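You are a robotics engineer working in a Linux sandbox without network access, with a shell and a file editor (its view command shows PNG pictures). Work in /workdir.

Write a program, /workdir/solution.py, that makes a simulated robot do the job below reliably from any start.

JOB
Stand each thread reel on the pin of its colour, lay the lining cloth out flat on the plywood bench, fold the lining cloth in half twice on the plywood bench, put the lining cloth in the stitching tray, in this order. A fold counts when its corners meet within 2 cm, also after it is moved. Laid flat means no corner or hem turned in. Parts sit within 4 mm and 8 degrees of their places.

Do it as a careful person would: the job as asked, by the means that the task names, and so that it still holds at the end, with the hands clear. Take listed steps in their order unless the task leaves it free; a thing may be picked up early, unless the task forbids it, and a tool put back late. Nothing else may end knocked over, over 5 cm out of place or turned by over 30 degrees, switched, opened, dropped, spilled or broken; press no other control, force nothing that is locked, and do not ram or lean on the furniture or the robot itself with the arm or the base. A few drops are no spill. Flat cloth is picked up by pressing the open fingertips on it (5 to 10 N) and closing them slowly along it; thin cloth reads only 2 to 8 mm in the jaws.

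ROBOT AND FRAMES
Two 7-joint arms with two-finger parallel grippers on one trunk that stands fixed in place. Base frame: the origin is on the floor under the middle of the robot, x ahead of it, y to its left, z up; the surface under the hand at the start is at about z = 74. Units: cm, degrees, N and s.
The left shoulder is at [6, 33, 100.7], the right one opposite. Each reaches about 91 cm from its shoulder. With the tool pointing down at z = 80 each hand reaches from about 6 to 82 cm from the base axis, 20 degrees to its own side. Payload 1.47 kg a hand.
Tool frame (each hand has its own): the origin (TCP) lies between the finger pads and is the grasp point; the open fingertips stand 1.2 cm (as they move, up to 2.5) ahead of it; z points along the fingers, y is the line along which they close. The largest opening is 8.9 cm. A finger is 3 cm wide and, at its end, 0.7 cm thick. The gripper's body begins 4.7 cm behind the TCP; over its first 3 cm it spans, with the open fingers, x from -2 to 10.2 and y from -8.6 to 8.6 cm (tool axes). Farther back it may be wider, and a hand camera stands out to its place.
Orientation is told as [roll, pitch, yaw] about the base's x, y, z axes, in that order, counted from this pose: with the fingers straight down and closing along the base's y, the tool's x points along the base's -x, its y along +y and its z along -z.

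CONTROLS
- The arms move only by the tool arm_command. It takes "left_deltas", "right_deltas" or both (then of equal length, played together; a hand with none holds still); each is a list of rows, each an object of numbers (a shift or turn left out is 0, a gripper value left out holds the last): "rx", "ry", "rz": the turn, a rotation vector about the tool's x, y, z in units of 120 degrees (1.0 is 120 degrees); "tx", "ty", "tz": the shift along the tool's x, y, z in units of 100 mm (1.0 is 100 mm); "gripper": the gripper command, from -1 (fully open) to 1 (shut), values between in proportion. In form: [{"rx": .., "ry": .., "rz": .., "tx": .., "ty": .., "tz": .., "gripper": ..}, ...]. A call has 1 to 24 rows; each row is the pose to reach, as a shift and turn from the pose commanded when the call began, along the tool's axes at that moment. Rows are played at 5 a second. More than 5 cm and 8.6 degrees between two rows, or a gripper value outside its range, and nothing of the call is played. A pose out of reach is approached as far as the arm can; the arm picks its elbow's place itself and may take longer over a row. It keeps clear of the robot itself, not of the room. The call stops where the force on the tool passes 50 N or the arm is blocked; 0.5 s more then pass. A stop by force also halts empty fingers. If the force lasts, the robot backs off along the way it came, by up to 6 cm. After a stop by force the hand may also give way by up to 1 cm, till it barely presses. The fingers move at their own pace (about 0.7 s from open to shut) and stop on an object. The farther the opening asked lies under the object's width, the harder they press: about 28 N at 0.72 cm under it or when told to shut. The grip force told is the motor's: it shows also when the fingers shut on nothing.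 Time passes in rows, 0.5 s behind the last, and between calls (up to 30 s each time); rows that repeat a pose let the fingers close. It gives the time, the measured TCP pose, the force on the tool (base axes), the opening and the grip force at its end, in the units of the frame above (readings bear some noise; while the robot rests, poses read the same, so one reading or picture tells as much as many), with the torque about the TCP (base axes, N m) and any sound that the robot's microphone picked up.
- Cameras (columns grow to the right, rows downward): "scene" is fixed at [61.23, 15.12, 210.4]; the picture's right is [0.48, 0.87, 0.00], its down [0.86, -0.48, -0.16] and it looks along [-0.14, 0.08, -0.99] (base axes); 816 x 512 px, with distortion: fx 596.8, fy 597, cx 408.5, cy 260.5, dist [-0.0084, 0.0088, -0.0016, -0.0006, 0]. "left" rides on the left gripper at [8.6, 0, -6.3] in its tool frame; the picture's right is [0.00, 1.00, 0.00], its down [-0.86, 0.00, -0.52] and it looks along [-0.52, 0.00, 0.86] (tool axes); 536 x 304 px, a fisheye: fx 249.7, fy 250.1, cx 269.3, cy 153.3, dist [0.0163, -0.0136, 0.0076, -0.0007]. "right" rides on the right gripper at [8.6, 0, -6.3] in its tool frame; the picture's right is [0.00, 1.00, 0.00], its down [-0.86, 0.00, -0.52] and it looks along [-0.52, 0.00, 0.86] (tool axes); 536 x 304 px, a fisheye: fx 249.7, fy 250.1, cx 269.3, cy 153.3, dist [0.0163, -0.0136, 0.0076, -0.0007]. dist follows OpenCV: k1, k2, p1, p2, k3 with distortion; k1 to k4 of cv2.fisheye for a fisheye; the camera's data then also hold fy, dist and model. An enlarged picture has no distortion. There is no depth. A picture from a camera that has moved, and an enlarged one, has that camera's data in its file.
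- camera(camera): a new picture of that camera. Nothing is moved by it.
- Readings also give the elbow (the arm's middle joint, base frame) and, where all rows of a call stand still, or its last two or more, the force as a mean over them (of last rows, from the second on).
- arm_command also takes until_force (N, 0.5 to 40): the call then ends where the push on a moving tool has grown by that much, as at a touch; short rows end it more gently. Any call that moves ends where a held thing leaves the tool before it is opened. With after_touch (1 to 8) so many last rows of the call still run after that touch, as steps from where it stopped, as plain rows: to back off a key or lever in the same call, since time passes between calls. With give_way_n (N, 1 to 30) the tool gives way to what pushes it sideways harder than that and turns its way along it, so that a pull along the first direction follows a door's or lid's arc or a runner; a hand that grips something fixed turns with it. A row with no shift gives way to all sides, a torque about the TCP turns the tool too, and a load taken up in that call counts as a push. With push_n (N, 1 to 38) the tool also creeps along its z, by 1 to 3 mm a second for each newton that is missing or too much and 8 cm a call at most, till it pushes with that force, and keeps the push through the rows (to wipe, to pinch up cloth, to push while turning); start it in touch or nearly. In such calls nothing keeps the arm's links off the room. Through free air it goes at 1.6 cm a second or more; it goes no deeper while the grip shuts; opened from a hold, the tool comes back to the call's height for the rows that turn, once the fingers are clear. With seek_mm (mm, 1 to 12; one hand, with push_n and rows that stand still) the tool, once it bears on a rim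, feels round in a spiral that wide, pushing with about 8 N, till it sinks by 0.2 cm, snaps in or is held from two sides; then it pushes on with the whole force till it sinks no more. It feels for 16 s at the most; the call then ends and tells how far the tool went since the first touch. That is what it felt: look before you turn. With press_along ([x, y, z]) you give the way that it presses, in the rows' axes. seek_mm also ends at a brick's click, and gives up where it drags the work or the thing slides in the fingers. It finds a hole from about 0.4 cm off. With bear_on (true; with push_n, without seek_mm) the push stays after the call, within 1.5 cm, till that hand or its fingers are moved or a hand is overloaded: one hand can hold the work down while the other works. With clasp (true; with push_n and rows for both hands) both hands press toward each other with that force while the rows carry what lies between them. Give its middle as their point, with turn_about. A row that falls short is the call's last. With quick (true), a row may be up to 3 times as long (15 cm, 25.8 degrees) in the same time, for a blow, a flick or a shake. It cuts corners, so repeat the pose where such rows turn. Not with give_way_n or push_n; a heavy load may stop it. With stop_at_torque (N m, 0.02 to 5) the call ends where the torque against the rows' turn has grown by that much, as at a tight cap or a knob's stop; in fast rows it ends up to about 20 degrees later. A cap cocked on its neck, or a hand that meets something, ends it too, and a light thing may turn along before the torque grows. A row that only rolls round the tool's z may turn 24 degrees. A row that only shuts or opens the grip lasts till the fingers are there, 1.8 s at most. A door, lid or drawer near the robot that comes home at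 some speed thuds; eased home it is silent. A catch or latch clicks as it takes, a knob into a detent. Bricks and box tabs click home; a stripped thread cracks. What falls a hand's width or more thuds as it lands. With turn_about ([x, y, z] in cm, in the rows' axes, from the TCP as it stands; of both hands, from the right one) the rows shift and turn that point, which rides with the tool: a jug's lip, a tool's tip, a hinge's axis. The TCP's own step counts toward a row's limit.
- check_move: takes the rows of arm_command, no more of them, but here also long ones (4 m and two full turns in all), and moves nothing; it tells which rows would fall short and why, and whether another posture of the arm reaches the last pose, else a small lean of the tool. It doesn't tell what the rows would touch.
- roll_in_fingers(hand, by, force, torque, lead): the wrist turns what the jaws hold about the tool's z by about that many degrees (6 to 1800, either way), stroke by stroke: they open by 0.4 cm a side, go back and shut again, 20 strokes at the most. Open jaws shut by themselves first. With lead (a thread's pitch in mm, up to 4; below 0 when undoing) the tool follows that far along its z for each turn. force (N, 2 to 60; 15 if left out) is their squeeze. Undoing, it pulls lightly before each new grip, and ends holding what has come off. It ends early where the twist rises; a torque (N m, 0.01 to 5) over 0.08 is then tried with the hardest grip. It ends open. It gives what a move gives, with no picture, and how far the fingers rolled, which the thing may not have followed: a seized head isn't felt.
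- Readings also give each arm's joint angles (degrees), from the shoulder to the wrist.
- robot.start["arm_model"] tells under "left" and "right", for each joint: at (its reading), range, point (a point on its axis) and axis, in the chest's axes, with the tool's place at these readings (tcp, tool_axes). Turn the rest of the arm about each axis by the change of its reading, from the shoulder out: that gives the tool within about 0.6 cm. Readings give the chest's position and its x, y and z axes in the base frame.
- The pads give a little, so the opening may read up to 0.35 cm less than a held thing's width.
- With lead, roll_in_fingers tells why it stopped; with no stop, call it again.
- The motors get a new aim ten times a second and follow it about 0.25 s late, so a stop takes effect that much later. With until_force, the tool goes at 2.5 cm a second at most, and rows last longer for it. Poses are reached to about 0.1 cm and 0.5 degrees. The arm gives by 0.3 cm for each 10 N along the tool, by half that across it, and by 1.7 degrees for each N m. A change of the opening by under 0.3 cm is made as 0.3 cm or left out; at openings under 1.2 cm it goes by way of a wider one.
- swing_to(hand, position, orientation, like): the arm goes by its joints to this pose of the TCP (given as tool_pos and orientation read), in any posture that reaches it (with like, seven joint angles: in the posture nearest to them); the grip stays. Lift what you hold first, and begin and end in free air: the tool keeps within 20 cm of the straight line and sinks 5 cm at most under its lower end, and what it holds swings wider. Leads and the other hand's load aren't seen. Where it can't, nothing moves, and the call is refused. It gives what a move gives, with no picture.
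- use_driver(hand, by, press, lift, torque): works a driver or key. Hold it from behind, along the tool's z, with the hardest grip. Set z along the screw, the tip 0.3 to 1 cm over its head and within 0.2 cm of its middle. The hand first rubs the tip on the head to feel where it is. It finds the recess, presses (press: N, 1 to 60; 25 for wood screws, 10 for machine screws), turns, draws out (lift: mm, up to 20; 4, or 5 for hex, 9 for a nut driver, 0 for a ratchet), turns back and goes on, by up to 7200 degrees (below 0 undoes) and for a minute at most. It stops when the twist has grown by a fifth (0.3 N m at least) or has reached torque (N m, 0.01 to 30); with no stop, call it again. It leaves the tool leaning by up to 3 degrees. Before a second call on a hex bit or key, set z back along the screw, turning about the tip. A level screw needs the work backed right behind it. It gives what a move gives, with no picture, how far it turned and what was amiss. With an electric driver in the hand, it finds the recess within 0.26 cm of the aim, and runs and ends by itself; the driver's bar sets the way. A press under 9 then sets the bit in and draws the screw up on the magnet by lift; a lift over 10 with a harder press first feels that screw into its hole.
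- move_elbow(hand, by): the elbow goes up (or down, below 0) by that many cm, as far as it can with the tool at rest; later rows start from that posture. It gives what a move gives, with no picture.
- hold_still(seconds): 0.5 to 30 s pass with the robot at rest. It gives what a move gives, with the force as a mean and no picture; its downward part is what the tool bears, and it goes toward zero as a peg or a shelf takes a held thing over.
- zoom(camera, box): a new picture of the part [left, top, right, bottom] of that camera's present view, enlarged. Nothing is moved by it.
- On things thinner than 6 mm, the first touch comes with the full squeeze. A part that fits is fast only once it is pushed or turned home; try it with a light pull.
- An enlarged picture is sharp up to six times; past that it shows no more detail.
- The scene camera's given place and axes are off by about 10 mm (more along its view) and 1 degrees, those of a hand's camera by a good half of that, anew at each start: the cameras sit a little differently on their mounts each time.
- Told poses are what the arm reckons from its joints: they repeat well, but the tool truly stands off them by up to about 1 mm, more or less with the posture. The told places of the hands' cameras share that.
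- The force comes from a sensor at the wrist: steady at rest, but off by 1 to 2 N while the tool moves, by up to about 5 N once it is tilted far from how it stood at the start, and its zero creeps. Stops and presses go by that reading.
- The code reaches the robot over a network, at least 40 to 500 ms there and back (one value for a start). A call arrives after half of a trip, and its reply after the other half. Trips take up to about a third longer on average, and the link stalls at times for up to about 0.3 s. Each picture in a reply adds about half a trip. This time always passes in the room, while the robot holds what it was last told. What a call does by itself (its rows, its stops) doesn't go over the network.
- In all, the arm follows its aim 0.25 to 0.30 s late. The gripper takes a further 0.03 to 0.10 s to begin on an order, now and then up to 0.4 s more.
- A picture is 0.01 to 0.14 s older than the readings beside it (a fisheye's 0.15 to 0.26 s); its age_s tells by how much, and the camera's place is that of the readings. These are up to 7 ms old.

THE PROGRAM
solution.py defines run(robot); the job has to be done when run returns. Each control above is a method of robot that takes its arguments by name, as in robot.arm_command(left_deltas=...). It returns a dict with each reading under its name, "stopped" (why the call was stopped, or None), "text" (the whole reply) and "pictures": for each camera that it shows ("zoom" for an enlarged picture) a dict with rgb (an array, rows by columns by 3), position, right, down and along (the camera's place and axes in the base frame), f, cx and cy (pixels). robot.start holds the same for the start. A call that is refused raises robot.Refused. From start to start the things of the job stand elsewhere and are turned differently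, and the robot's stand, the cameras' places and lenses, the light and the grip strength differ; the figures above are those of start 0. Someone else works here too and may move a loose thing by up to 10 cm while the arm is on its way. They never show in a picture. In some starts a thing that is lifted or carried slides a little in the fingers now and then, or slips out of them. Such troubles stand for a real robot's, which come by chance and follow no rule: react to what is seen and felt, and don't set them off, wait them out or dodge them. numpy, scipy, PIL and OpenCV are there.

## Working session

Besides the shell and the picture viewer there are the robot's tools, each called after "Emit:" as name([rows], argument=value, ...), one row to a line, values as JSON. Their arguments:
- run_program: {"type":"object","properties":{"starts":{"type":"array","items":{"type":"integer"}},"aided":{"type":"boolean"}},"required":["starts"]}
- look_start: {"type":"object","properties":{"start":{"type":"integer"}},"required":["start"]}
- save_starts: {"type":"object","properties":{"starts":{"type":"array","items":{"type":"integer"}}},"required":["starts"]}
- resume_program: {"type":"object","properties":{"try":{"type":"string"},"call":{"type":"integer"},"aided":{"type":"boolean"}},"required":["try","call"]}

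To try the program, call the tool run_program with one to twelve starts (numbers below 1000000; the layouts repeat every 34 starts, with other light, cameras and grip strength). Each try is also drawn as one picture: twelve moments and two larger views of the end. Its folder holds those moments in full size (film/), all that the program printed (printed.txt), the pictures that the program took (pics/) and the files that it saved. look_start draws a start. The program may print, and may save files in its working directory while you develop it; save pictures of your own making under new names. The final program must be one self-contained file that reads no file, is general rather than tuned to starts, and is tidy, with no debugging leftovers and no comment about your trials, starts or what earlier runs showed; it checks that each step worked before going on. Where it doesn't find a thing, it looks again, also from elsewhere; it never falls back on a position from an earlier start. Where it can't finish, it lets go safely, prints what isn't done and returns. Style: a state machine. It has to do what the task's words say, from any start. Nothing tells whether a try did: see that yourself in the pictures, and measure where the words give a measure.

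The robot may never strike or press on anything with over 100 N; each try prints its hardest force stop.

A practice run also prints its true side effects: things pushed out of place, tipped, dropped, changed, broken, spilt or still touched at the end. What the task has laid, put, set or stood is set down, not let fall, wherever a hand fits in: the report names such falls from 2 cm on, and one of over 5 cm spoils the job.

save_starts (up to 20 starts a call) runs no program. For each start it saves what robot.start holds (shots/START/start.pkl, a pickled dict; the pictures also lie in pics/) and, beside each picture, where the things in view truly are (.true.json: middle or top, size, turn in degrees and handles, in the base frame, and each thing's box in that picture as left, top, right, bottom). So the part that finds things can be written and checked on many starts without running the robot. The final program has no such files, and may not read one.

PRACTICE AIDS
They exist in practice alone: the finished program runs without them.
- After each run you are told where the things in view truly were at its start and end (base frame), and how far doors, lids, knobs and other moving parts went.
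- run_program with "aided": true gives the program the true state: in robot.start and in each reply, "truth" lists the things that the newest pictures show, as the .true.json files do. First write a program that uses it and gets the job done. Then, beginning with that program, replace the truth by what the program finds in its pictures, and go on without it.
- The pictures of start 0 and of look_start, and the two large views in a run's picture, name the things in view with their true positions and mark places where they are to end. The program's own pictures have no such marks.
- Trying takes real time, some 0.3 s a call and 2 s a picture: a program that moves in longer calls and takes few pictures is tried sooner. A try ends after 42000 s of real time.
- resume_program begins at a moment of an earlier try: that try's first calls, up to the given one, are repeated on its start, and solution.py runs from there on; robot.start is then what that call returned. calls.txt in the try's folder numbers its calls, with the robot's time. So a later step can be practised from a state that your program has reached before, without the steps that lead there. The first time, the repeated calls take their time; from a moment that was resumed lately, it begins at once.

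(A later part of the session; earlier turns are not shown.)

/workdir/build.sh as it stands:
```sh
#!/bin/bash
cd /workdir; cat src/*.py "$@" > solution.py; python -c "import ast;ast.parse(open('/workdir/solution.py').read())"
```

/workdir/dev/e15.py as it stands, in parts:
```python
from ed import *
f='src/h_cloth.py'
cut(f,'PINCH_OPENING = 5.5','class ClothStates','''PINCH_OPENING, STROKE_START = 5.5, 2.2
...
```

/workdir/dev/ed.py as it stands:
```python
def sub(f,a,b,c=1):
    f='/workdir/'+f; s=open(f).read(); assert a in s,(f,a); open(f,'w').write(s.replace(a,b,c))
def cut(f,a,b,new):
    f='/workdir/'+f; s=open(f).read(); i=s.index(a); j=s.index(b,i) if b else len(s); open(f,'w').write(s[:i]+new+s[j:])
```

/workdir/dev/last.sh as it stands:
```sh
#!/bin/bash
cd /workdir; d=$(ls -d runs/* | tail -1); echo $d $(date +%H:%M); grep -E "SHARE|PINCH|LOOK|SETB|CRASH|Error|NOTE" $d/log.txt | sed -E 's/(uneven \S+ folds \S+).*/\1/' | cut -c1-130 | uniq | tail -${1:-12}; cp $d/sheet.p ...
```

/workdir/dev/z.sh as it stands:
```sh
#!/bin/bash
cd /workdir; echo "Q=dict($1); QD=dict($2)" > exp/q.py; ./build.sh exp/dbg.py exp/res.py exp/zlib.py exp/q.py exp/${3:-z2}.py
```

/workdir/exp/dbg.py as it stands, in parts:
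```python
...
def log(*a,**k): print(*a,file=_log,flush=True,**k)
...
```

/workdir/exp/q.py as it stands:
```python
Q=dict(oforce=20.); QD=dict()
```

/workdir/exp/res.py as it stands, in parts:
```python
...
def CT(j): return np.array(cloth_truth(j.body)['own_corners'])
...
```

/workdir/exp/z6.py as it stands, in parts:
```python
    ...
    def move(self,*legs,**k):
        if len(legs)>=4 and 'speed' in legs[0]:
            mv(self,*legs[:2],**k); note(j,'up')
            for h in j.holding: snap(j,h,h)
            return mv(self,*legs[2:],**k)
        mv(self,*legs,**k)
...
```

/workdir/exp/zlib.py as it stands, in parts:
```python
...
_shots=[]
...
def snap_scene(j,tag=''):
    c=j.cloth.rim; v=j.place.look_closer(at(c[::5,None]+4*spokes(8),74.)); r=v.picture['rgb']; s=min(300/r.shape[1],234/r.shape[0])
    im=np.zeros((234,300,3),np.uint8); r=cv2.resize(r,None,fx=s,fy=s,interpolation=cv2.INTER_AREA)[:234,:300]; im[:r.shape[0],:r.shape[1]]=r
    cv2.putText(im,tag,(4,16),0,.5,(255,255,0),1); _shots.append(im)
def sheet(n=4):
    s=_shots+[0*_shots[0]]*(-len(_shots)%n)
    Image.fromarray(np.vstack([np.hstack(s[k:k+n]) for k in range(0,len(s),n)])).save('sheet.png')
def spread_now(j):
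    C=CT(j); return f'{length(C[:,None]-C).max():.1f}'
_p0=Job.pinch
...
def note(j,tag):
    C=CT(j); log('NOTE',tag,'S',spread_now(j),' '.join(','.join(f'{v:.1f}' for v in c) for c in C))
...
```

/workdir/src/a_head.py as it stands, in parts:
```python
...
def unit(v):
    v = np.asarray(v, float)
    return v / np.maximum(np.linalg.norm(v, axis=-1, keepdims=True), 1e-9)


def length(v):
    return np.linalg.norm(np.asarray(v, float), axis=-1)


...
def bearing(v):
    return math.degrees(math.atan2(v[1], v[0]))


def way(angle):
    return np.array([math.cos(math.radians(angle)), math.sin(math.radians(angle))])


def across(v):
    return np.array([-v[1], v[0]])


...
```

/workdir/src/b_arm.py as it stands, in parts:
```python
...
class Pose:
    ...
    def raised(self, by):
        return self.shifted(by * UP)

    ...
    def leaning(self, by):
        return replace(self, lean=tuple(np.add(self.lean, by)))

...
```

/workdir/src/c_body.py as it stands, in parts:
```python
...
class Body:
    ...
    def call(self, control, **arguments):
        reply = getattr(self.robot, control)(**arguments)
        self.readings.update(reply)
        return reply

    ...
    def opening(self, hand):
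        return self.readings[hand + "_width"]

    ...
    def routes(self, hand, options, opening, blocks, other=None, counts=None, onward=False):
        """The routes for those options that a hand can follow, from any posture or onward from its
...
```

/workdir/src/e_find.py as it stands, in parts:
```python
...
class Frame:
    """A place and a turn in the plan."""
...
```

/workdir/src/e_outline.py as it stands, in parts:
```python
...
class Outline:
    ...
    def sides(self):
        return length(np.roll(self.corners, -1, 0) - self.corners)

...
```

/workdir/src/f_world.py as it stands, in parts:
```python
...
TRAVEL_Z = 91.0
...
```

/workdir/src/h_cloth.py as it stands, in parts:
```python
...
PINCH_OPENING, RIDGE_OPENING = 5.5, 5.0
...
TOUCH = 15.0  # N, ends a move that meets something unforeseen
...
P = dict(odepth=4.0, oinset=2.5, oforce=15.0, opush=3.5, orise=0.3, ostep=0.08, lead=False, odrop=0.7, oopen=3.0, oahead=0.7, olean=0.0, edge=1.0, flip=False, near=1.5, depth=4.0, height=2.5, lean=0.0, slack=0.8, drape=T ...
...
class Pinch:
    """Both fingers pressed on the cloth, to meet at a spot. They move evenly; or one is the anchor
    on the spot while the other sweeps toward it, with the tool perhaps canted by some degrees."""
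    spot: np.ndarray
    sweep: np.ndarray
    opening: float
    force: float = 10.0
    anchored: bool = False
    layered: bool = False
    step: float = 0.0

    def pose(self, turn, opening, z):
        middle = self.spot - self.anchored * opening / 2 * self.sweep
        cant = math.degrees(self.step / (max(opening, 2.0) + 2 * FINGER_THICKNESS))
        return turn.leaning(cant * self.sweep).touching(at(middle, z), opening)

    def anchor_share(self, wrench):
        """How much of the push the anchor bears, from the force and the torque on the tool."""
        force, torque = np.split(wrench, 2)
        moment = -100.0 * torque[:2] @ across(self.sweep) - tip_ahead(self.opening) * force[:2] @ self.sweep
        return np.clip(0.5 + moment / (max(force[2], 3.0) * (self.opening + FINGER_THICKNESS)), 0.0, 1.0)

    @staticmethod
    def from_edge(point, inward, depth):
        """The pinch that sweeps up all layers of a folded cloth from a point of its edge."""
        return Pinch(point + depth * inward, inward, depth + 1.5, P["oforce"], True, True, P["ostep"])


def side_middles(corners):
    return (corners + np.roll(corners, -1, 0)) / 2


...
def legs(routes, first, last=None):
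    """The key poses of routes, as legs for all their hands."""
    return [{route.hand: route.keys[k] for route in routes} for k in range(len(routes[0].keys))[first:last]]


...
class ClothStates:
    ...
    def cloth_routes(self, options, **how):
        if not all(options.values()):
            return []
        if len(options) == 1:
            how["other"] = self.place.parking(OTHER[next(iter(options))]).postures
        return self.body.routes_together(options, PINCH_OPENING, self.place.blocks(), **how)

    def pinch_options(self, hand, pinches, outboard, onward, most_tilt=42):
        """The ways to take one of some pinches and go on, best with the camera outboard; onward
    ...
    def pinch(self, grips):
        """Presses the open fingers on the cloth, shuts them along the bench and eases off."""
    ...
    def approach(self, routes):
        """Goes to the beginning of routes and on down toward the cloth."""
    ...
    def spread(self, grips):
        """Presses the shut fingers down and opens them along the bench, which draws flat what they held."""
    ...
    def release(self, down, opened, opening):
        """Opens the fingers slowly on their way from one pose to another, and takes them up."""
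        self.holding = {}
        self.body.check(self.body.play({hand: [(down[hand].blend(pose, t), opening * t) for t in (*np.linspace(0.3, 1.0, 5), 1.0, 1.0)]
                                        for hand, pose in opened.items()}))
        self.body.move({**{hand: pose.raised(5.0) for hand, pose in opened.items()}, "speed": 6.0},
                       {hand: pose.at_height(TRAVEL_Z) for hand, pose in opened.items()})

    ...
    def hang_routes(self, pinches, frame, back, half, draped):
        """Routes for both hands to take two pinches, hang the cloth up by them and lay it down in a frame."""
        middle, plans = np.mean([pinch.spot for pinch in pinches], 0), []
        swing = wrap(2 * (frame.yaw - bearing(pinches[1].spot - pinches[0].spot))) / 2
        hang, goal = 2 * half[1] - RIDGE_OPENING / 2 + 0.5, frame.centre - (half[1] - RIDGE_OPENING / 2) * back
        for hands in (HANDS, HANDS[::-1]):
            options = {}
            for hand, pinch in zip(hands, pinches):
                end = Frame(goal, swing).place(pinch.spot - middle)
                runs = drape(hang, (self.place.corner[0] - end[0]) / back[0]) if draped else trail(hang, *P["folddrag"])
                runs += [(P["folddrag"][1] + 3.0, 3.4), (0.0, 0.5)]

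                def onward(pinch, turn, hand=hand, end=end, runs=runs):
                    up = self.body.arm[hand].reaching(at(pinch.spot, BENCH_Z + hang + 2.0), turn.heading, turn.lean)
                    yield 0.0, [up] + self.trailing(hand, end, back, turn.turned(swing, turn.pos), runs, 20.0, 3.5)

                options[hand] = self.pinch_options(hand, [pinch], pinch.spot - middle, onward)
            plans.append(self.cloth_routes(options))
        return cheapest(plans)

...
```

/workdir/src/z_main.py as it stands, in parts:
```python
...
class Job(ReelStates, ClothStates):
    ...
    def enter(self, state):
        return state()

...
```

View /workdir/tmp/a.png

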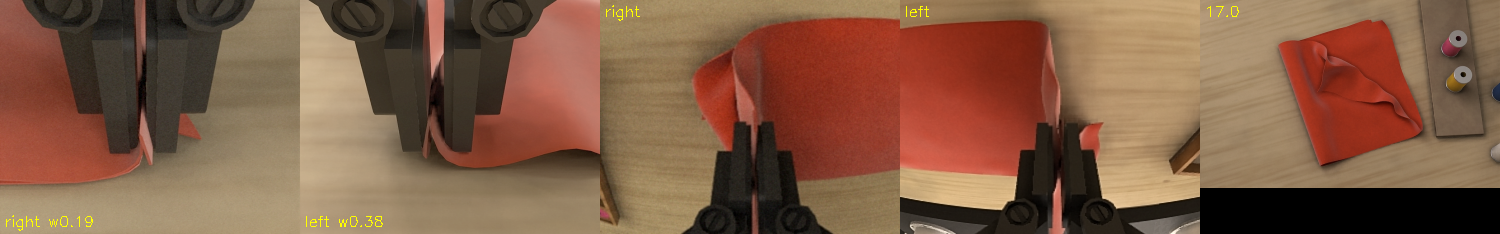

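```bash
cd /workdir; ls exp; for f in exp/y[1-8].py; do echo "== $f"; cat $f | cut -c1-220 | head -22; done | head -130
```

```text
dbg.py
e1.py
e2.py
e3.py
q.py
quick.py
reelonly.py
res.py
x1.py
x10.py
x2.py
x3.py
x4.py
x5.py
x6.py
x7.py
x8.py
x9.py
y1.py
y2.py
y3.py
y4.py
y5.py
y6.py
y7.py
y8.py
y9.py
z1.py
z2.py
z3.py
z4.py
z5.py
z6.py
zlib.py
== exp/y1.py

Q=dict(d=4.4,out=1.5,step=0.17,force=20.,inset=(2.2,2.2),beyond=-3.7,lean=0.0,high=11.,zrel=0.6,wrel=2.2)
def over_routes(self,corners,k):
    p,q=[corners[k],corners[k-3]],[corners[k-1],corners[k-2]]
    along=unit(p[1]-p[0]); inward=across(along); plans=[]
    for hands in (HANDS,HANDS[::-1]):
        options={}
        for hand,a,b,s,inset in zip(hands,p,q,(1,-1),Q['inset']):
            spot=a+s*inset*along+Q['d']*inward
            goal=b+s*inset*unit(q[1]-q[0])+Q['beyond']*inward
            def onward(pinch,turn,hand=hand,goal=goal):
                arm=self.body.arm[hand]; run=goal-pinch.spot; L=length(run); u=unit(run); H=Q['high']
                for tilt in (0,12,-12,24,-24):
                    end=turn.leaning(tilt*way(turn.heading)).leaning(-Q['lean']*u)
                    mid=turn.blend(end,.5)
                    yield abs(tilt),[turn.touching(at(pinch.spot+.5*u,BENCH_Z+2.5)),
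                        arm.reaching(at(pinch.spot+.8*H*u,BENCH_Z+H),mid.heading,mid.lean),
                        arm.reaching(at(goal-1.4*H*u,BENCH_Z+H),mid.heading,mid.lean),
                        end.touching(at(goal-2.5*u,BENCH_Z+2.2)),end.touching(at(goal,BENCH_Z+Q['zrel'])),
                        end.touching(at(goal,BENCH_Z+Q['zrel']),Q['wrel']).at_height(TRAVEL_Z)]
            pinch=Pinch(spot,inward,Q['d']+Q['out'],Q['force'],step=Q['step'])
            options[hand]=self.pinch_options(hand,[pinch],-s*along,onward,0)
== exp/y2.py

Q=dict(force=10.,tilt=0,inset=2.0,stages=(6.5,4.5,2.5,1.2,0.))
def snap(j,hands=HANDS,box=(148,70,388,304)):
    for h in hands: j.body.call('zoom',camera=h,box=list(box))
def spread(j):
    c=CT(j); return max(length(a-b) for a in c for b in c)
def out(*a): log(*a); print(*a)
def experiment(name,j):
    body=j.body
    j.cloth=j.place.cloth_outline(); c=j.cloth.corners; C0=CT(j)
    P.update(tilt=(0,Q['tilt']),inset=(2.,Q['inset']),force=(10.,Q['force']))
    j.plan_carry=lambda *a:(0,[]); j.closed=[np.array([-1.,0.])]
    _,routes,closed=j.plan_fold(c,1)
    j.approach(routes); grips={r.hand:r.note for r in routes}
    oh=min(grips,key=lambda h:length(grips[h][0].spot-C0.mean(0)[:2]))
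    aims,heights=j.press(grips,{h:p.opening for h,(p,_) in grips.items()})
    last=8.7
    for o in Q['stages']:
        tracks={h:[(p.pose(t,w,heights[h] if w>.3 else BENCH_Z+.2),w) for w in [last,*np.linspace(last,o,5),o]] for h,(p,t) in grips.items()}
        body.play(tracks,aims); aims={h:t[-1][0] for h,t in tracks.items()}; last=o
        snap(j,[oh]); out(o,[(body.opening(h),body.force(h)[2]) for h in HANDS],(CT(j)-C0)[:,1].round(1))
    j.holding=grips
== exp/y3.py

Q=dict(force=6.,inset=2.0,first=5.2,second=6.5,heights=(4.,8.),pitch=0.)
def snap(j,hands=HANDS,box=(148,70,388,304)):
    for h in hands: j.body.call('zoom',camera=h,box=list(box))
def out(*a): log(*a); print(*a)
def experiment(name,j):
    body=j.body
    j.cloth=j.place.cloth_outline(); c=j.cloth.corners; C0=CT(j)
    P.update(tilt=(0,0),inset=(2.,Q['inset']),force=(10.,Q['force']),opening=(5.,Q['first']))
    j.plan_carry=lambda *a:(0,[]); j.closed=[np.array([-1.,0.])]
    _,routes,closed=j.plan_fold(c,1)
    j.approach(routes); grips={r.hand:r.note for r in routes}
    oh=min(grips,key=lambda h:length(grips[h][0].spot-C0.mean(0)[:2])); ch=OTHER[oh]
    grips[ch]=(replace(grips[ch][0],force=10.),grips[ch][1])
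    j.pinch({ch:grips[ch]}); out('closed w',body.opening(ch),(CT(j)-C0)[:,1].round(1))
    p,t=grips[oh]; p=replace(p,opening=Q['second']); u=unit(p.spot-grips[ch][0].spot); base=body.pose(ch)
    body.move({oh:p.pose(t,8.,BENCH_Z+4.),'open':{oh:8.}},speed=10.); snap(j,[oh],(118,0,418,304))
    for h in Q['heights']:
        body.move({ch:base.raised(h).shifted((19.5-math.sqrt(19.5**2-h*h))*u),'wait':.2},speed=8.); snap(j,[oh],(118,0,418,304)); out(h,(CT(j)-C0)[:,:2].round(1).tolist())
    aims,heights=j.press({oh:(p,t)},{oh:p.opening}); snap(j,[oh])
    last=p.opening
    for o in (3.,0.):
== exp/y4.py
def out(*a): log(*a); print(*a)
def carry(j,side):
    body=j.body; P.update(carrydepth=4.6,carrystep=.28)
    routes=j.plan_carry(j.cloth.corners,[np.array(side)])[1]; C0=CT(j)
    j.approach(routes); j.pinch({r.hand:r.note for r in routes}); snap(j,[r.hand for r in routes]); out('pinched',[body.opening(r.hand) for r in routes],(CT(j)-C0).round(1).tolist())
    j.put_fold_down(routes); o=j.cloth=j.place.cloth_outline()
    out('CARRIED',f'spread {spread(j):.1f} area {o.area:.0f} sides {o.sides} uneven {o.unevenness:.1f} in {j.place.in_tray(o.rim)}',CT(j).tolist())
def experiment(name,j):
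    j.cloth=j.place.cloth_outline(); body=j.body
    if name=='022_20:117':
        out(CT(j).tolist()); c=CT(j)[:,:2].mean(0)+[-1.,-1.]
        p=Pose.tilted(at(c,BENCH_Z),0.).touching(at(c,BENCH_Z+.15))
        j.place.go(body.best_route('left',[(0,[p.at_height(TRAVEL_Z),p])],0.,j.place.blocks()))
        body.move({'left':p.raised(3.),'open':{'left':0.}},{'left':p,'speed':3.}); out(body.force('left'),CT(j).tolist())
        body.call('hold_still',seconds=8); body.move({'left':p.raised(3.),'speed':4.},{'left':p.at_height(TRAVEL_Z)}); out('pressed',CT(j).tolist())
        j.cloth=j.place.cloth_outline(); carry(j,(0.,-1.))
    else: over(j)
== exp/y5.py

K=dict(d=4.4,out=1.5,step=.3,force=20.,inset=(2.2,2.2),flip=1,zrel=.8,wrel=2.2,drags=(3.,1.),release='open',lead=2.0,single=9.3)
def out(*a): log(*a); print(*a)
def level_options(self,hand,pinch,outboard,onward,weight):
    o=self.pinch_options(hand,[pinch],outboard,onward)
    return [(c+weight*abs(np.dot(n[1].lean,way(n[1].heading))),keys,n) for c,keys,n in o]
def carry_routes2(self,corners,closed,hands,quarter,skew,flip):
    tray=self.place.tray
    middles=(np.roll(corners,-1,0)+corners)/2; k=int(np.argmin(middles@closed[1]))
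    along=unit(corners[k-3]-corners[k]); inward=across(along); span=length(middles[k-2]-middles[k]); hang=span-K['d']+.5
    back=way(tray.yaw+90*quarter+skew); swing=wrap(bearing(back)-bearing(inward)+180*flip)
    spare=2*TRAY_BAY_HALF[quarter%2]-span
    goal=tray.place(TRAY_BAY)+(K['d']+K['lead']-TRAY_BAY_HALF[quarter%2])*back
    drags=np.array(K['drags'])*min(1,(spare-K['lead']-1)/sum(K['drags']))
    options={}
    for hand,(c,s) in zip(hands,sorted(((corners[k],1),(corners[k-3],-1)),key=lambda e:e[0]@closed[0])):
        is_open=s*along@closed[0]>0
        spot=c+s*(K['single'] or K['inset'][int(is_open)])*along+K['d']*inward
        end=goal+Frame(np.zeros(2),swing).place(spot-middles[k]-K['d']*inward)
        def onward(pinch,turn,hand=hand,end=end,s=s):
            arm=self.body.arm[hand]
            for tilt in (0,) if K['single'] else (0,10,-10,20,-20):
== exp/y6.py

K=dict(d=5.8,out=1.5,step=.25,force=20.,flip=0,zrel=.8,wrel=3.0,drags=(4.,2.),lead=2.0,which=1)
def out(*a): log(*a); print(*a)
def corner_routes(self,corners,closed,hand,quarter,flip):
    tray=self.place.tray
    k=int(np.argmax(corners@np.sum(closed,0)*K['which'])); tip=corners[k]; diag=corners[k-2]-tip
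    inward=unit(unit(corners[k-1]-tip)+unit(corners[k-3]-tip)); span=length(diag); hang=span-K['d']+1.
    back=way(tray.yaw+45+90*quarter); swing=wrap(bearing(back)-bearing(inward)+180*flip)
    rim=tray.place(TRAY_BAY+np.sign(way(225+90*quarter))*TRAY_BAY_HALF)
    end=rim+(K['d']+1.41*K['lead'])*back
    def onward(pinch,turn):
        arm=self.body.arm[hand]
        for sw in (swing,swing-360*np.sign(swing)):
            turned=turn.turned(sw,turn.pos)
            lay=[arm.reaching(at(end+run*back,TRAY_FLOOR_Z+K['zrel']+h),turned.heading,turned.lean) for run,h in trail(hang,*K['drags'])]
            if abs(sw)<230: yield abs(sw)/6+length(np.subtract(lay[0].lean,turned.lean))/3,[turn.touching(at(pinch.spot+.5*inward,BENCH_Z+2.5)),
                arm.reaching(at(pinch.spot+.5*hang*inward,BENCH_Z+.8*hang),turn.heading,turn.lean),
                arm.reaching(at(pinch.spot+.8*hang*inward,82.+hang),turn.heading,turn.lean),
                arm.reaching(at(lay[0].tips,82.+hang),turned.heading,turned.lean),*lay,lay[-1].at_height(TRAVEL_Z)]
```

```bash
cd /workdir; sed -n 1,125p src/b_arm.py
```

```text
# ---------------------------------------------------------------- arm model

# The stretched right arm, seen from its shoulder; the left one is its mirror image.
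JOINT_POINTS = np.array([[0, 0, 0], [0, 0, 0], [0, 0, 29.3], [5.25, 0, 29.3],
                         [-2.5, 0, 63.55], [-2.5, 0, 63.55], [-10.1, 0, 73.25]])
TCP_POINT = np.array([-10.1, 0, 88.25])
JOINT_LOW = np.array([-168, -62, -80, 22, -168, -88, -168])
JOINT_HIGH = np.array([168, 112, 80, 172, 168, 170, 168])
# Balls that cover the links: link, middle, radius.
ARM_BALLS = np.array([
    [0, 0, 0, -14, 6.5], [0, 0, 0, -6, 6.5], [1, 0, 6, 0, 7], [1, 0, 5, 9, 6], [1, 0, 0, 17, 6], [2, 2, 1, 24, 6], [2, 5.25, 2, 29.3, 6],
    [3, 5.25, -7, 29.3, 6], [3, 1, -7, 34, 5.5], [3, -2.5, -4, 38, 5.5], [3, -2.5, 0, 42, 5.5],
    [4, -2.5, 0, 48, 5], [4, -2.5, -3.5, 54, 4], [4, -2.5, -6, 59, 4], [4, -2.5, -5, 63.55, 5],
    [5, -2.5, 0, 63.55, 5], [5, -2.5, 5, 63.55, 5], [5, -10.1, 4, 63.55, 5], [5, -10.1, 0, 64.5, 5],
    [5, -10.1, 0, 70, 5]])
UPPER_ARM = 10  # so many of them reach to just past the elbow
# Balls that cover the gripper and its camera, in the tool's frame.
HAND_BALLS = np.array([
    [0, 0, -13, 4.2], [0, 2.6, -9.5, 3], [0, -2.6, -9.5, 3], [0, 0, -6.7, 2.2],
    [5.5, 0, -12, 1.8], [8.8, 0, -10, 1.8], [9.0, 1.0, -7.0, 2.2], [9.0, -1.0, -7.0, 2.2], [-4, 0, -13, 3.2]])
# The same for a finger: x, out from its pad, back from its tip, radius.
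FINGER_BALLS = np.array([
    [1.05, 0.35, 0.5, 0.55], [-1.05, 0.35, 0.5, 0.55], [0, 0.35, 0.5, 0.55],
    [0.9, 0.6, 1.9, 0.75], [-0.9, 0.6, 1.9, 0.75], [0.7, 0.9, 3.4, 1.0], [-0.7, 0.9, 3.4, 1.0],
    [0, 1.3, 4.9, 1.5], [0.9, 2.6, 6.2, 1.6], [-0.9, 2.6, 6.2, 1.6]])


@dataclass(frozen=True)
class Pose:
    """A tool pose. heading: the bearing of the camera's side with the fingers down.
    lean: the way in which the fingers are then tipped, as long as the angle in degrees."""
    pos: np.ndarray
    heading: float
    lean: tuple = (0.0, 0.0)

    @cached_property
    def axes(self):
        c, s = way(self.heading)
        upright = np.array([[c, s, 0.0], [s, -c, 0.0], [0.0, 0.0, -1.0]])
        return turning([self.lean[1], -self.lean[0], 0.0]) @ upright

    @staticmethod
    def tilted(pos, heading, tilt=0.0):
        return Pose(np.asarray(pos, float), heading, tuple(tilt * way(heading)))

    @staticmethod
    def from_axes(pos, axes):
        lean = unit(axes[:2, 2]) * math.degrees(math.acos(np.clip(-axes[2, 2], -1, 1)))
        return Pose(np.asarray(pos, float), bearing(axes[:, 0] @ turning([lean[1], -lean[0], 0.0])), tuple(lean))

    def to(self, pos):
        return replace(self, pos=np.asarray(pos, float))

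    def shifted(self, by):
        by = np.asarray(by, float)
        return self.to(self.pos + (by if len(by) == 3 else at(by, 0.0)))

    def raised(self, by):
        return self.shifted(by * UP)

    def at_height(self, z):
        return self.to(at(self.pos, z))

    def touching(self, point, opening=0.0):
        """The same turn, with the fingertips over a point and their lowest corner at its height."""
        x, y, z = self.axes.T
        return self.to(point + (1.5 * abs(x[2]) + (opening / 2 + 0.7) * abs(y[2])) * UP - tip_ahead(opening) * z)

    def turned(self, angle, about):
        """Turned about an upright line through a point."""
        turn = turning(angle * UP)
        return Pose(about + turn @ (self.pos - about), self.heading + angle, tuple(turn[:2, :2] @ self.lean))

    def leaning(self, by):
        return replace(self, lean=tuple(np.add(self.lean, by)))

    @property
    def tips(self):
        return self.pos + tip_ahead(0.0) * self.axes[:, 2]

    def is_near(self, other):
        return length(self.pos - other.pos) < 1.0 and np.abs(self.axes - other.axes).max() < 0.2

    def blend(self, other, t):
        lean = np.array(self.lean) * (1 - t) + np.array(other.lean) * t
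        return Pose(self.pos * (1 - t) + other.pos * t,
                    self.heading * (1 - t) + other.heading * t, tuple(lean))


def tip_ahead(opening):
    """How far the fingertips stand ahead of the TCP; they swing on links of 5.5 cm."""
    return np.sqrt(5.5 ** 2 - (np.asarray(opening) / 2 - 0.9) ** 2) - 3.0


class Arm:
    """Kinematics of one arm, for many postures (rows of joint angles) at once."""

    def __init__(self, hand, chest):
        self.side = SIDE[hand]
        self.shoulder = np.asarray(chest) + [6.0, 33.0 * self.side, 0.0]

    def outward(self, pos):
        return bearing(np.asarray(pos)[:2] - self.shoulder[:2])

    def unwound(self, pose, roll=0.0):
        """The same pose, with its heading within half a turn of where a roll of the wrist points."""
        near = self.outward(pose.pos) + self.side * roll
        return replace(pose, heading=near + wrap(pose.heading - near))

    def links(self, joints):
        """Each link's turn and the place of its joint."""
        count = len(joints)
        turn = np.broadcast_to(np.eye(3), (count, 3, 3))
        place = np.broadcast_to(self.shoulder, (count, 3))
        turns, places = [], []
        for k in range(7):
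            place = place + turn @ (JOINT_POINTS[k] - JOINT_POINTS[max(k - 1, 0)])
            angle = np.radians(joints[:, k]) * (1.0 if k % 2 else -self.side)
            a, b, fixed = (2, 0, 1) if k % 2 else (0, 1, 2)
            step = np.zeros((count, 3, 3))
            step[:, fixed, fixed] = 1.0
            step[:, a, a] = step[:, b, b] = np.cos(angle)
            step[:, b, a] = np.sin(angle)
```

```bash
cd /workdir; cat > exp/z7.py <<'E'
def try_pinch(j,pinch,tag,hand='right',lift=4.,tilt=0):
    b=j.body
    def onward(p,t): yield 0.,[]
    o=j.pinch_options(hand,[pinch],way(180.),onward,0); routes=j.cloth_routes({hand:o})
    r=routes[0]; p,t=r.note; t=t.leaning(tilt*way(0.))
    if not b.pose(hand).pos[2]<TRAVEL_Z+1 or length(b.pose(hand).pos[:2]-p.spot)>15: j.approach(routes)
    else: b.move({hand:r.keys[1].raised(7.),'open':{hand:p.opening}})
    C0=CT(j); _p0(j,{hand:(p,t)}); w=b.opening(hand); C1=CT(j)
    b.move({hand:b.pose(hand).raised(lift),'wait':.2},speed=6.); zsnap2(j,hand,f'{tag} w{w}')
    log('NOTE',tag,'w',w,'dy',(C1-C0)[:,1].round(1),'up dy',(CT(j)-C0)[:,1].round(1),'dx',(CT(j)-C0)[:,0].round(1))
    b.move({hand:b.pose(hand).raised(1.-lift)},speed=6.); j.spread({hand:(p,t)}); log('NOTE after',(CT(j)-C0)[:,:2].round(1).tolist())
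def zsnap2(j,hand,tag=''):
    r=j.body.call('zoom',camera=hand,box=[148,110,388,297])['pictures']['zoom']['rgb']
    im=cv2.resize(r,(300,234),interpolation=cv2.INTER_AREA)[::-1,::-1]; im=np.ascontiguousarray(np.clip(255*(im/255.)**.7,0,255).astype(np.uint8)); cv2.putText(im,tag,(4,226),0,.5,(255,255,0),1); _shots.append(im)
def experiment(name,j):
    j.folds=1; j.enter(j.look_at_cloth); note(j,'start')
    for k,(f,op,ins) in enumerate(Q['tests']):
        C=CT(j)[:,:2]; a,c=C[[0,3]].mean(0),C[[1,2]].mean(0); u=unit(a-c)
        spot=(a+c)/2+(k-1)*4*u-ins*across(u)
        try: try_pinch(j,Pinch(spot,u,op,f,False,True),f'F{f} o{op} i{ins}')
        except Setback as e: log('NOTE',e); break
    sheet(4)
E
dev/z.sh "tests=[(34.,6.,1.2),(24.,6.,1.2),(14.,6.,1.2)]" "" z7
```

```text
(no output)
```

Emit:
resume_program(try="035_start54", call=214, aided=true)

```text
start 54: the program ran to its end; ended at 595 s after 40 calls; force stops 0; side effects: none; picture: runs/047_start54/film.png
truly, at the start (base frame, cm): stitching tray middle [53.5, -31.5, 76.7], turned -107.0 degrees; thread reel middle [48.2, 25.4, 76.8], turned 66.0 degrees; thread reel middle [65.4, 40.9, 76.8], turned 28.0 degrees; thread reel middle [46.1, 39.0, 77.7], turned -103.0 degrees; thread reel middle [52.1, 37.6, 77.7], turned -103.0 degrees; thread reel middle [55.7, 26.3, 76.8], turned 60.0 degrees; lining cloth middle [50.4, 6.6, 76.1], its own corners [[56.4, 12.8, 74.1], [61.0, 2.3, 74.1], [47.2, -4.9, 74.1], [38.3, 17.3, 74.1]], 28% lying open; plywood bench top [64.5, 0.7, 74.0], turned -90.0 degrees; stitching tray top [50.1, -30.4, 74.5], turned -107.0 degrees; reel board middle [46.1, 39.0, 74.4], turned -103.0 degrees
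truly, at the end (base frame, cm): stitching tray middle [53.5, -31.5, 76.7], turned -107.0 degrees; thread reel middle [55.7, 44.8, 76.8], turned 81.0 degrees; thread reel middle [65.4, 40.9, 76.8], turned 28.0 degrees; thread reel middle [46.1, 39.0, 77.7], turned -103.0 degrees; thread reel middle [52.1, 37.6, 77.7], turned -103.0 degrees; thread reel middle [51.9, 49.4, 76.8], turned 87.0 degrees; lining cloth middle [45.4, 9.6, 74.4], its own corners [[33.1, 24.6, 74.1], [35.0, -6.5, 74.2], [34.4, -5.3, 74.1], [33.1, 21.8, 74.2]], 46% lying open; plywood bench top [64.5, 0.7, 74.0], turned -90.0 degrees; stitching tray top [50.1, -30.4, 74.5], turned -107.0 degrees; reel board middle [46.1, 39.0, 74.4], turned -103.0 degrees
```

```bash
cd /workdir; dev/last.sh 20
```

```text
runs/047_start54 03:39
  SHARE [39.  6.] F7 0.26
  SHARE [39.  6.] F23 0.23
  PINCH right spot [38.59  6.07] in 90 ridge True open 6.0 F 34.0 h180 lean [0. 0.] -> w 0.26
NOTE F34.0 o6.0 i1.2 w 0.26 dy [-1.7  2.5  2.7 -2.3] up dy [-1.7  2.3  3.2 -3.3] dx [-1.3 -1.5 -2.  -2. ]
  SHARE [39.  6.] F7 0.58
  SHARE [39.  6.] F24 0.51
NOTE after [[-1.3, -1.5], [-1.0, 1.6], [-1.7, 2.2], [-1.7, -2.6]]
  SHARE [37. 10.] F6 0.60
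  SHARE [37. 10.] F14 0.50
  PINCH right spot [37.17 10.  ] in 90 ridge True open 6.0 F 24.0 h180 lean [0. 0.] -> w 0.19
NOTE F24.0 o6.0 i1.2 w 0.19 dy [-1.   1.7  2.8 -1.7] up dy [-1.   1.4  2.4 -2.9] dx [-0.9 -1.4 -1.5 -1.8]
  SHARE [37. 10.] F6 0.45
  SHARE [37. 10.] F17 0.46
NOTE after [[-0.8, -0.7], [-1.3, 1.0], [-1.4, 2.0], [-1.6, -2.5]]
  SHARE [36. 14.] F5 0.64
  SHARE [36. 14.] F8 0.49
  PINCH right spot [35.91 13.95] in 90 ridge True open 6.0 F 14.0 h180 lean [0. 0.] -> w 0.29
NOTE F14.0 o6.0 i1.2 w 0.29 dy [-2.2 -0.2 -0.3 -3. ] up dy [-3.9 -0.4 -0.5 -5.3] dx [-1.9  0.   0.  -0.8]
  SHARE [36. 14.] F8 0.63
NOTE after [[-2.3, -2.3], [0.0, -0.4], [0.1, -0.7], [-1.0, -1.8]]
```

View /workdir/tmp/a.png

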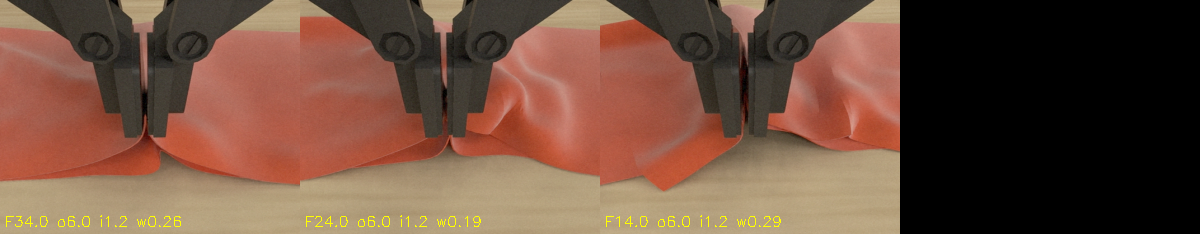

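```bash
cd /workdir/dev; cat > /tmp/e.py <<'E'
from ed import *
sub('src/h_cloth.py','''        hang, goal = 2 * half[1] - RIDGE_OPENING / 2 + 0.5, frame.centre - (half[1] - RIDGE_OPENING / 2) * back
''','''        ridge = pinches[0].opening / 2
        hang, goal = 2 * half[1] - ridge + 0.5, frame.centre - (half[1] - ridge) * back
''')
sub('src/h_cloth.py','''self.pinch_options(hand, [pinch], pinch.spot - middle, onward)
            plans.append''','''self.pinch_options(hand, [pinch], pinch.spot - middle, onward, pinch.most_tilt)
            plans.append''')
sub('src/h_cloth.py','''    step: float = 0.0

''','''    step: float = 0.0
    most_tilt: float = 42.0

''')
E
PYTHONPATH=. python /tmp/e.py; cd ..; cat > exp/z8.py <<'E'
def zsnap2(j,hand,tag='',box=[148,110,388,297]):
    r=j.body.call('zoom',camera=hand,box=box)['pictures']['zoom']['rgb']
    im=cv2.resize(r,(300,234),interpolation=cv2.INTER_AREA)[::-1,::-1]; im=np.ascontiguousarray(np.clip(255*(im/255.)**.7,0,255).astype(np.uint8)); cv2.putText(im,tag,(4,226),0,.5,(255,255,0),1); _shots.append(im)
K=dict(f=(30.,30.),op=8.,ins=(1.2,2.),tilt=(0,28),wrel=3.5,shift=0.)
def hang2(j):
    b=j.body; corners,sides=j.cloth.corners,j.cloth.sides
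    k=int(np.argmax(sides[:2]+sides[2:])); crease=side_middles(corners)[k::2]; crease=crease[np.argsort(crease[:,0])]
    half,lie=np.array([length(crease[1]-crease[0])/2,sides[k::2].mean()/4]),bearing(crease[1]-crease[0])
    pinches=[Pinch(e+i*unit(crease.mean(0)-e),across(way(lie)),K['op'],f,False,True,0.,t) for e,i,f,t in zip(crease,K['ins'],K['f'],K['tilt'])]
    back=across(way(lie)); frame=Frame(crease.mean(0)+(K['shift']-half[1])*back,lie)
    routes=j.hang_routes(pinches,frame,back,half,False); assert routes
    near=min(routes,key=lambda r:r.note[0].spot[0]).hand
    j.approach(routes); C0=CT(j); _p0(j,{r.hand:r.note for r in routes}); log('NOTE dy',(CT(j)-C0)[:,1].round(1),(CT(j)-C0)[:,0].round(1)); zsnap2(j,near,f'w{b.opening(near)}')
    *hung,touch,drag,low,down,opened,_=legs(routes,2)
    b.move(*hung,{'wait':1.},speed=14.); note(j,'hung'); zsnap2(j,near,'hung',[118,60,418,294])
    b.move(touch,drag,low,speed=10.); b.move(down,until_force=TOUCH); j.release(down,opened,K['wrel'])
    j.folds=2; j.crease=-back
def experiment(name,j):
    K.update(Q); P.update({k:v for k,v in Q.items() if k in P}); j.folds=1; j.enter(j.look_at_cloth); note(j,'start')
    hang2(j); n=j.enter(j.look_at_cloth); note(j,'F2'); snap_scene(j,spread_now(j))
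    if QD and n==j.drag_to_tray and float(spread_now(j))<3:
        P.update(QD); j.enter(n); j.enter(j.look_at_cloth); note(j,'D'); snap_scene(j,spread_now(j))
    sheet(5)
E
dev/z.sh "" "" z8
```

```text
(no output)
```

Emit:
resume_program(try="035_start54", call=214, aided=true)

```text
start 54: the program ran to its end; ended at 485 s after 6 calls; force stops 0; side effects: none; picture: runs/048_start54/film.png
truly, at the start (base frame, cm): stitching tray middle [53.5, -31.5, 76.7], turned -107.0 degrees; thread reel middle [48.2, 25.4, 76.8], turned 66.0 degrees; thread reel middle [65.4, 40.9, 76.8], turned 28.0 degrees; thread reel middle [46.1, 39.0, 77.7], turned -103.0 degrees; thread reel middle [52.1, 37.6, 77.7], turned -103.0 degrees; thread reel middle [55.7, 26.3, 76.8], turned 60.0 degrees; lining cloth middle [50.4, 6.6, 76.1], its own corners [[56.4, 12.8, 74.1], [61.0, 2.3, 74.1], [47.2, -4.9, 74.1], [38.3, 17.3, 74.1]], 28% lying open; plywood bench top [64.5, 0.7, 74.0], turned -90.0 degrees; stitching tray top [50.1, -30.4, 74.5], turned -107.0 degrees; reel board middle [46.1, 39.0, 74.4], turned -103.0 degrees
truly, at the end (base frame, cm): stitching tray middle [53.5, -31.5, 76.7], turned -107.0 degrees; thread reel middle [55.7, 44.8, 76.8], turned 81.0 degrees; thread reel middle [65.4, 40.9, 76.8], turned 28.0 degrees; thread reel middle [46.1, 39.0, 77.7], turned -103.0 degrees; thread reel middle [52.1, 37.6, 77.7], turned -103.0 degrees; thread reel middle [51.9, 49.4, 76.8], turned 87.0 degrees; lining cloth middle [47.7, 10.1, 74.1], its own corners [[37.5, 29.1, 74.1], [37.3, -8.7, 74.1], [37.4, -8.8, 74.1], [37.4, 28.7, 74.1]], 51% lying open; plywood bench top [64.5, 0.7, 74.0], turned -90.0 degrees; stitching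 tray top [50.1, -30.4, 74.5], turned -107.0 degrees; reel board middle [46.1, 39.0, 74.4], turned -103.0 degrees
Traceback (most recent call last):
  File "solution.py", line 2475, in run
    try: experiment(*resumed(robot))
         ~~~~~~~~~~^^^^^^^^^^^^^^^^^
  File "solution.py", line 2537, in experiment
    hang2(j); n=j.enter(j.look_at_cloth); note(j,'F2'); snap_scene(j,spread_now(j))
    ~~~~~^^^
  File "solution.py", line 2528, in hang2
    routes=j.hang_routes(pinches,frame,back,half,False); assert routes
                                                                ^^^^^^
AssertionError
```

```bash
cd /workdir; dev/last.sh 20
```

```text
runs/048_start54 03:40
  LOOK #2 area 825 sides [37.82 21.77 37.41 21.72] uneven 0.3 folds 1
NOTE start S 37.9 37.5,29.1,74.1 37.3,-8.7,74.1 37.4,-8.8,74.1 37.4,28.7,74.1
CRASH Traceback (most recent call last):
AssertionErrorcp: cannot stat 'runs/048_start54/sheet.png': No such file or directory
```

View /workdir/tmp/a.png

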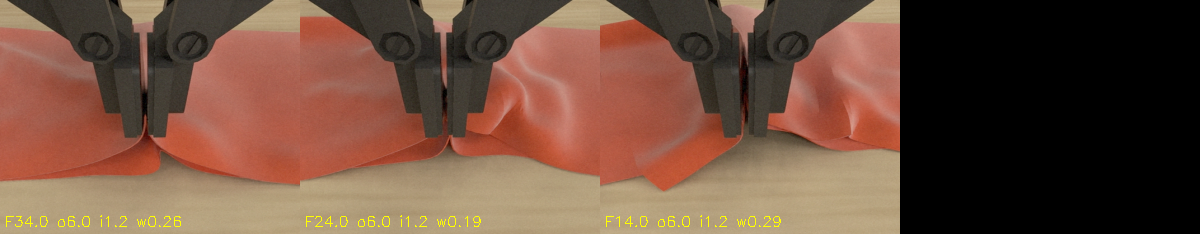

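```bash
cd /workdir/dev; cat dry9.py; cat why.py; sed -n 125,224p ../src/b_arm.py
```

```text
from why import *
m,j,p,C=dry_job(20,.3); explain(j)
S=np.array([(37.4,-8.7),(59,-8.7),(59,29),(37.4,29)])
j.cloth=outline(S); park(p)
for lean in (0.,):
  for dx in (0,-6):
    G['P'].update(olean=lean)
    for k in (0,2):
        print(lean,dx,k); r=j.over_routes(S+[dx,0],k,False)
        print([(x.hand,x.keys[1].pos.round(),round(x.keys[1].heading),np.round(x.keys[1].lean)) for x in r])
from dry3 import *
def explain(j):
    """makes cloth_routes tell why it fails"""
    body=j.body; cr=j.cloth_routes
    def routes(options,**how):
        R=cr(options,**how); s=[]
        if not all(options.values()): print('    no grip',[h for h,o in options.items() if not o]); return R
        counts=G['leg_counts'](itertools.chain(*options.values())); ends=np.cumsum([0,*counts]); ok={}
        for h,o in options.items():
            arm=body.arm[h]; first,reached=arm.solve([x[1][0] for x in o]*3,np.repeat(G['SWIVELS'],len(o))); oo=list(itertools.compress(o*3,reached))
            if how.get('onward'): oo=o; first=np.tile(body.joints(h),(len(o),1)); reached=np.ones(len(o),bool)
            post,_=arm.follow(first[reached],[G['between'](x[1],counts) for x in oo])
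            pos=np.array([[p.pos for p in [x[1][0]]+G['between'](x[1],counts)] for x in oo])
            tcp=arm.tool(*arm.links(post.reshape(-1,7)))[0].reshape(pos.shape)
            good=(length(tcp-pos)<.3); rng=arm.in_range(post); room=body.room(h,post,5.5,j.place.blocks())
            def far(m): return np.where(m.all(1),ends[-1]+1,np.argmin(m,1))
            f=np.minimum(np.minimum(far(good),far(rng)),far(room>0)); b=f.argmax(); ok[h]=post[f>ends[-1]]
            if f[b]>ends[-1]: s.append(f'{h} ok {len(ok[h])}')
            else: i=f[b]; s.append(f'{h} fails leg {np.searchsorted(ends,i)} at {pos[b,i].round()} reach {good[b,i]:d} range {rng[b,i]:d} {post[b,i].round()} room {room[b,i]:.1f}')
        if not R and all(len(v) for v in ok.values()) and len(ok)==2:
            A=[G['apart'](body.arm['left'].balls(a,5.5),body.arm['right'].balls(b,5.5)) for a in ok['left'][:25] for b in ok['right'][:25]]
            a=max(A,key=min); s.append(f'apart {a.min():.1f} leg {np.searchsorted(ends,a.argmin())}')
        print('   ',*s,'FOUND' if R else '',sep=' | '); return R
    j.cloth_routes=routes
            step[:, b, a] = np.sin(angle)
            step[:, a, b] = -step[:, b, a]
            turn = turn @ step
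            turns.append(turn)
            places.append(place)
        return np.stack(turns, 1), np.stack(places, 1)

    @staticmethod
    def tool(turns, places):
        return places[:, 6] + turns[:, 6] @ (TCP_POINT - JOINT_POINTS[6]), turns[:, 6] * [-1.0, -1.0, 1.0]

    def step_toward(self, joints, pos, axes, swivel=None):
        """One least-motion step toward tool poses. With swivel (degrees, outward positive)
        the elbow is steered too. Returns the new joints and the miss before the step, in cm."""
        turns, places = self.links(joints)
        tcp, tool_axes = self.tool(turns, places)
        spin = np.where((np.arange(7) % 2 == 1)[:, None], turns[..., 1], -self.side * turns[..., 2])
        jacobian = np.concatenate([np.cross(spin, tcp[:, None] - places) / 50.0, spin], 2)
        twist = 0.5 * np.cross(tool_axes, axes, axis=1).sum(2)
        error = np.concatenate([(pos - tcp) / 50.0, twist], 1)
        miss = 50.0 * length(error)
        if swivel is not None:
            tips = np.cross(spin, spin[:, 3:4])[..., 2:] * (np.arange(7) < 3)[:, None]
            wanted = -self.side * np.sin(np.radians(swivel))
            jacobian = np.concatenate([jacobian, 0.3 * tips], 2)
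            error = np.column_stack([error, 0.3 * (wanted - spin[:, 3, 2])])
        damping = 1e-4 + 0.05 * np.square(error).sum(1)
        normal = jacobian.transpose(0, 2, 1) @ jacobian + damping[:, None, None] * np.eye(error.shape[1])
        return joints + np.degrees(jacobian @ np.linalg.solve(normal, error[..., None]))[..., 0], miss

    def wrist(self, pos, axes):
        """For tool poses: the way out from the shoulder, the tool's tilt that way, and how far out
        and up the wrist is."""
        back = pos - 24.7 * axes[..., 2] - self.shoulder
        out = unit(back[:, :2])
        tilt = np.arctan2((axes[:, :2, 2] * out).sum(1), -axes[:, 2, 2])
        return out, tilt, length(back[:, :2]) - 7.6 * np.cos(tilt), back[:, 2] - 7.6 * np.sin(tilt)

    def reaching(self, point, heading, lean=(0.0, 0.0)):
        """The pose with the shut fingertips at a point; it leans outward or inward as far as the reach demands."""
        for more in sorted(range(-60, 91, 6), key=abs):
            pose = Pose(point, heading, lean).leaning(more * way(self.outward(point))).touching(point)
            radius, height = self.wrist(pose.pos[None], pose.axes[None])[2:]
            if radius[0] > 23.0 and np.hypot(radius, height)[0] < 62.0:
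                break
        return pose

    def solve(self, poses, swivel=0.0):
        """Elbow-up postures for poses, and which of them are reached within the joints' ranges."""
        pos = np.array([p.pos for p in poses])
        axes = np.array([p.axes for p in poses])
        out, tilt, radius, height = self.wrist(pos, axes)
        span = np.clip(np.hypot(radius, height), 12.0, 63.5)
        upper, fore = 29.77, 35.12
        shoulder = np.degrees(np.arctan2(radius, height)
                              - np.arccos((upper ** 2 + span ** 2 - fore ** 2) / (2 * upper * span))) - 10.2
        elbow = 202.9 - np.degrees(np.arccos((upper ** 2 + fore ** 2 - span ** 2) / (2 * upper * fore)))
        facing = np.degrees(np.arctan2(out[:, 1], out[:, 0]))
        roll = wrap(np.array([p.heading for p in poses]) - facing)
        zero = np.zeros(len(poses))
        joints = np.column_stack([-self.side * facing, shoulder, zero, elbow, zero,
                                  180 - np.degrees(tilt) - shoulder - elbow, self.side * roll])
        for _ in range(14):
            joints, miss = self.step_toward(joints, pos, axes, swivel)
        return joints, (miss < 0.1) & self.in_range(joints)

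    def follow(self, joints, paths):
        """The postures by which the arm follows paths (equally long lists of poses) from first
        postures, and which of the paths it can keep to."""
        postures, kept = [joints], np.ones(len(joints), bool)
        for poses in zip(*paths):
            pos, axes = np.array([p.pos for p in poses]), np.array([p.axes for p in poses])
            for _ in range(5):
                joints, miss = self.step_toward(joints, pos, axes)
            postures.append(joints)
            kept &= (miss < 0.2) & self.in_range(joints)
        return np.stack(postures, 1), kept

    @staticmethod
    def in_range(joints):
        """Within the joints' ranges, and away from where shoulder or wrist lose a freedom."""
        sines, cosines = np.sin(np.radians(joints)) ** 2, np.cos(np.radians(joints)) ** 2
        return (((joints > JOINT_LOW) & (joints < JOINT_HIGH)).all(-1)
                & (sines[..., 1] + cosines[..., 2] > 0.25) & (sines[..., 5] + cosines[..., 4] > 0.15))

    def balls(self, joints, opening):
        """Middles and radii of the balls that cover arm, hand and fingers, in that order."""
        turns, places = self.links(joints)
        link = ARM_BALLS[:, 0].astype(int)
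        offsets = ARM_BALLS[:, 1:4] * [1.0, -self.side, 1.0] - JOINT_POINTS[link]
        middles = places[:, link] + (turns[:, link] @ offsets[..., None])[..., 0]
        hand, radii = hand_balls(*self.tool(turns, places), opening)
        return np.concatenate([middles, hand], 1), np.concatenate([ARM_BALLS[:, 4], radii])


def hand_balls(pos, axes, opening):
    x, out, back, radius = FINGER_BALLS.T
    fingers = [np.column_stack([x, s * (opening / 2 + out), tip_ahead(opening) - back, radius]) for s in (1, -1)]
    balls = np.vstack([HAND_BALLS, *fingers])
    return pos[:, None] + balls[:, :3] @ axes.transpose(0, 2, 1), balls[:, 3]
```

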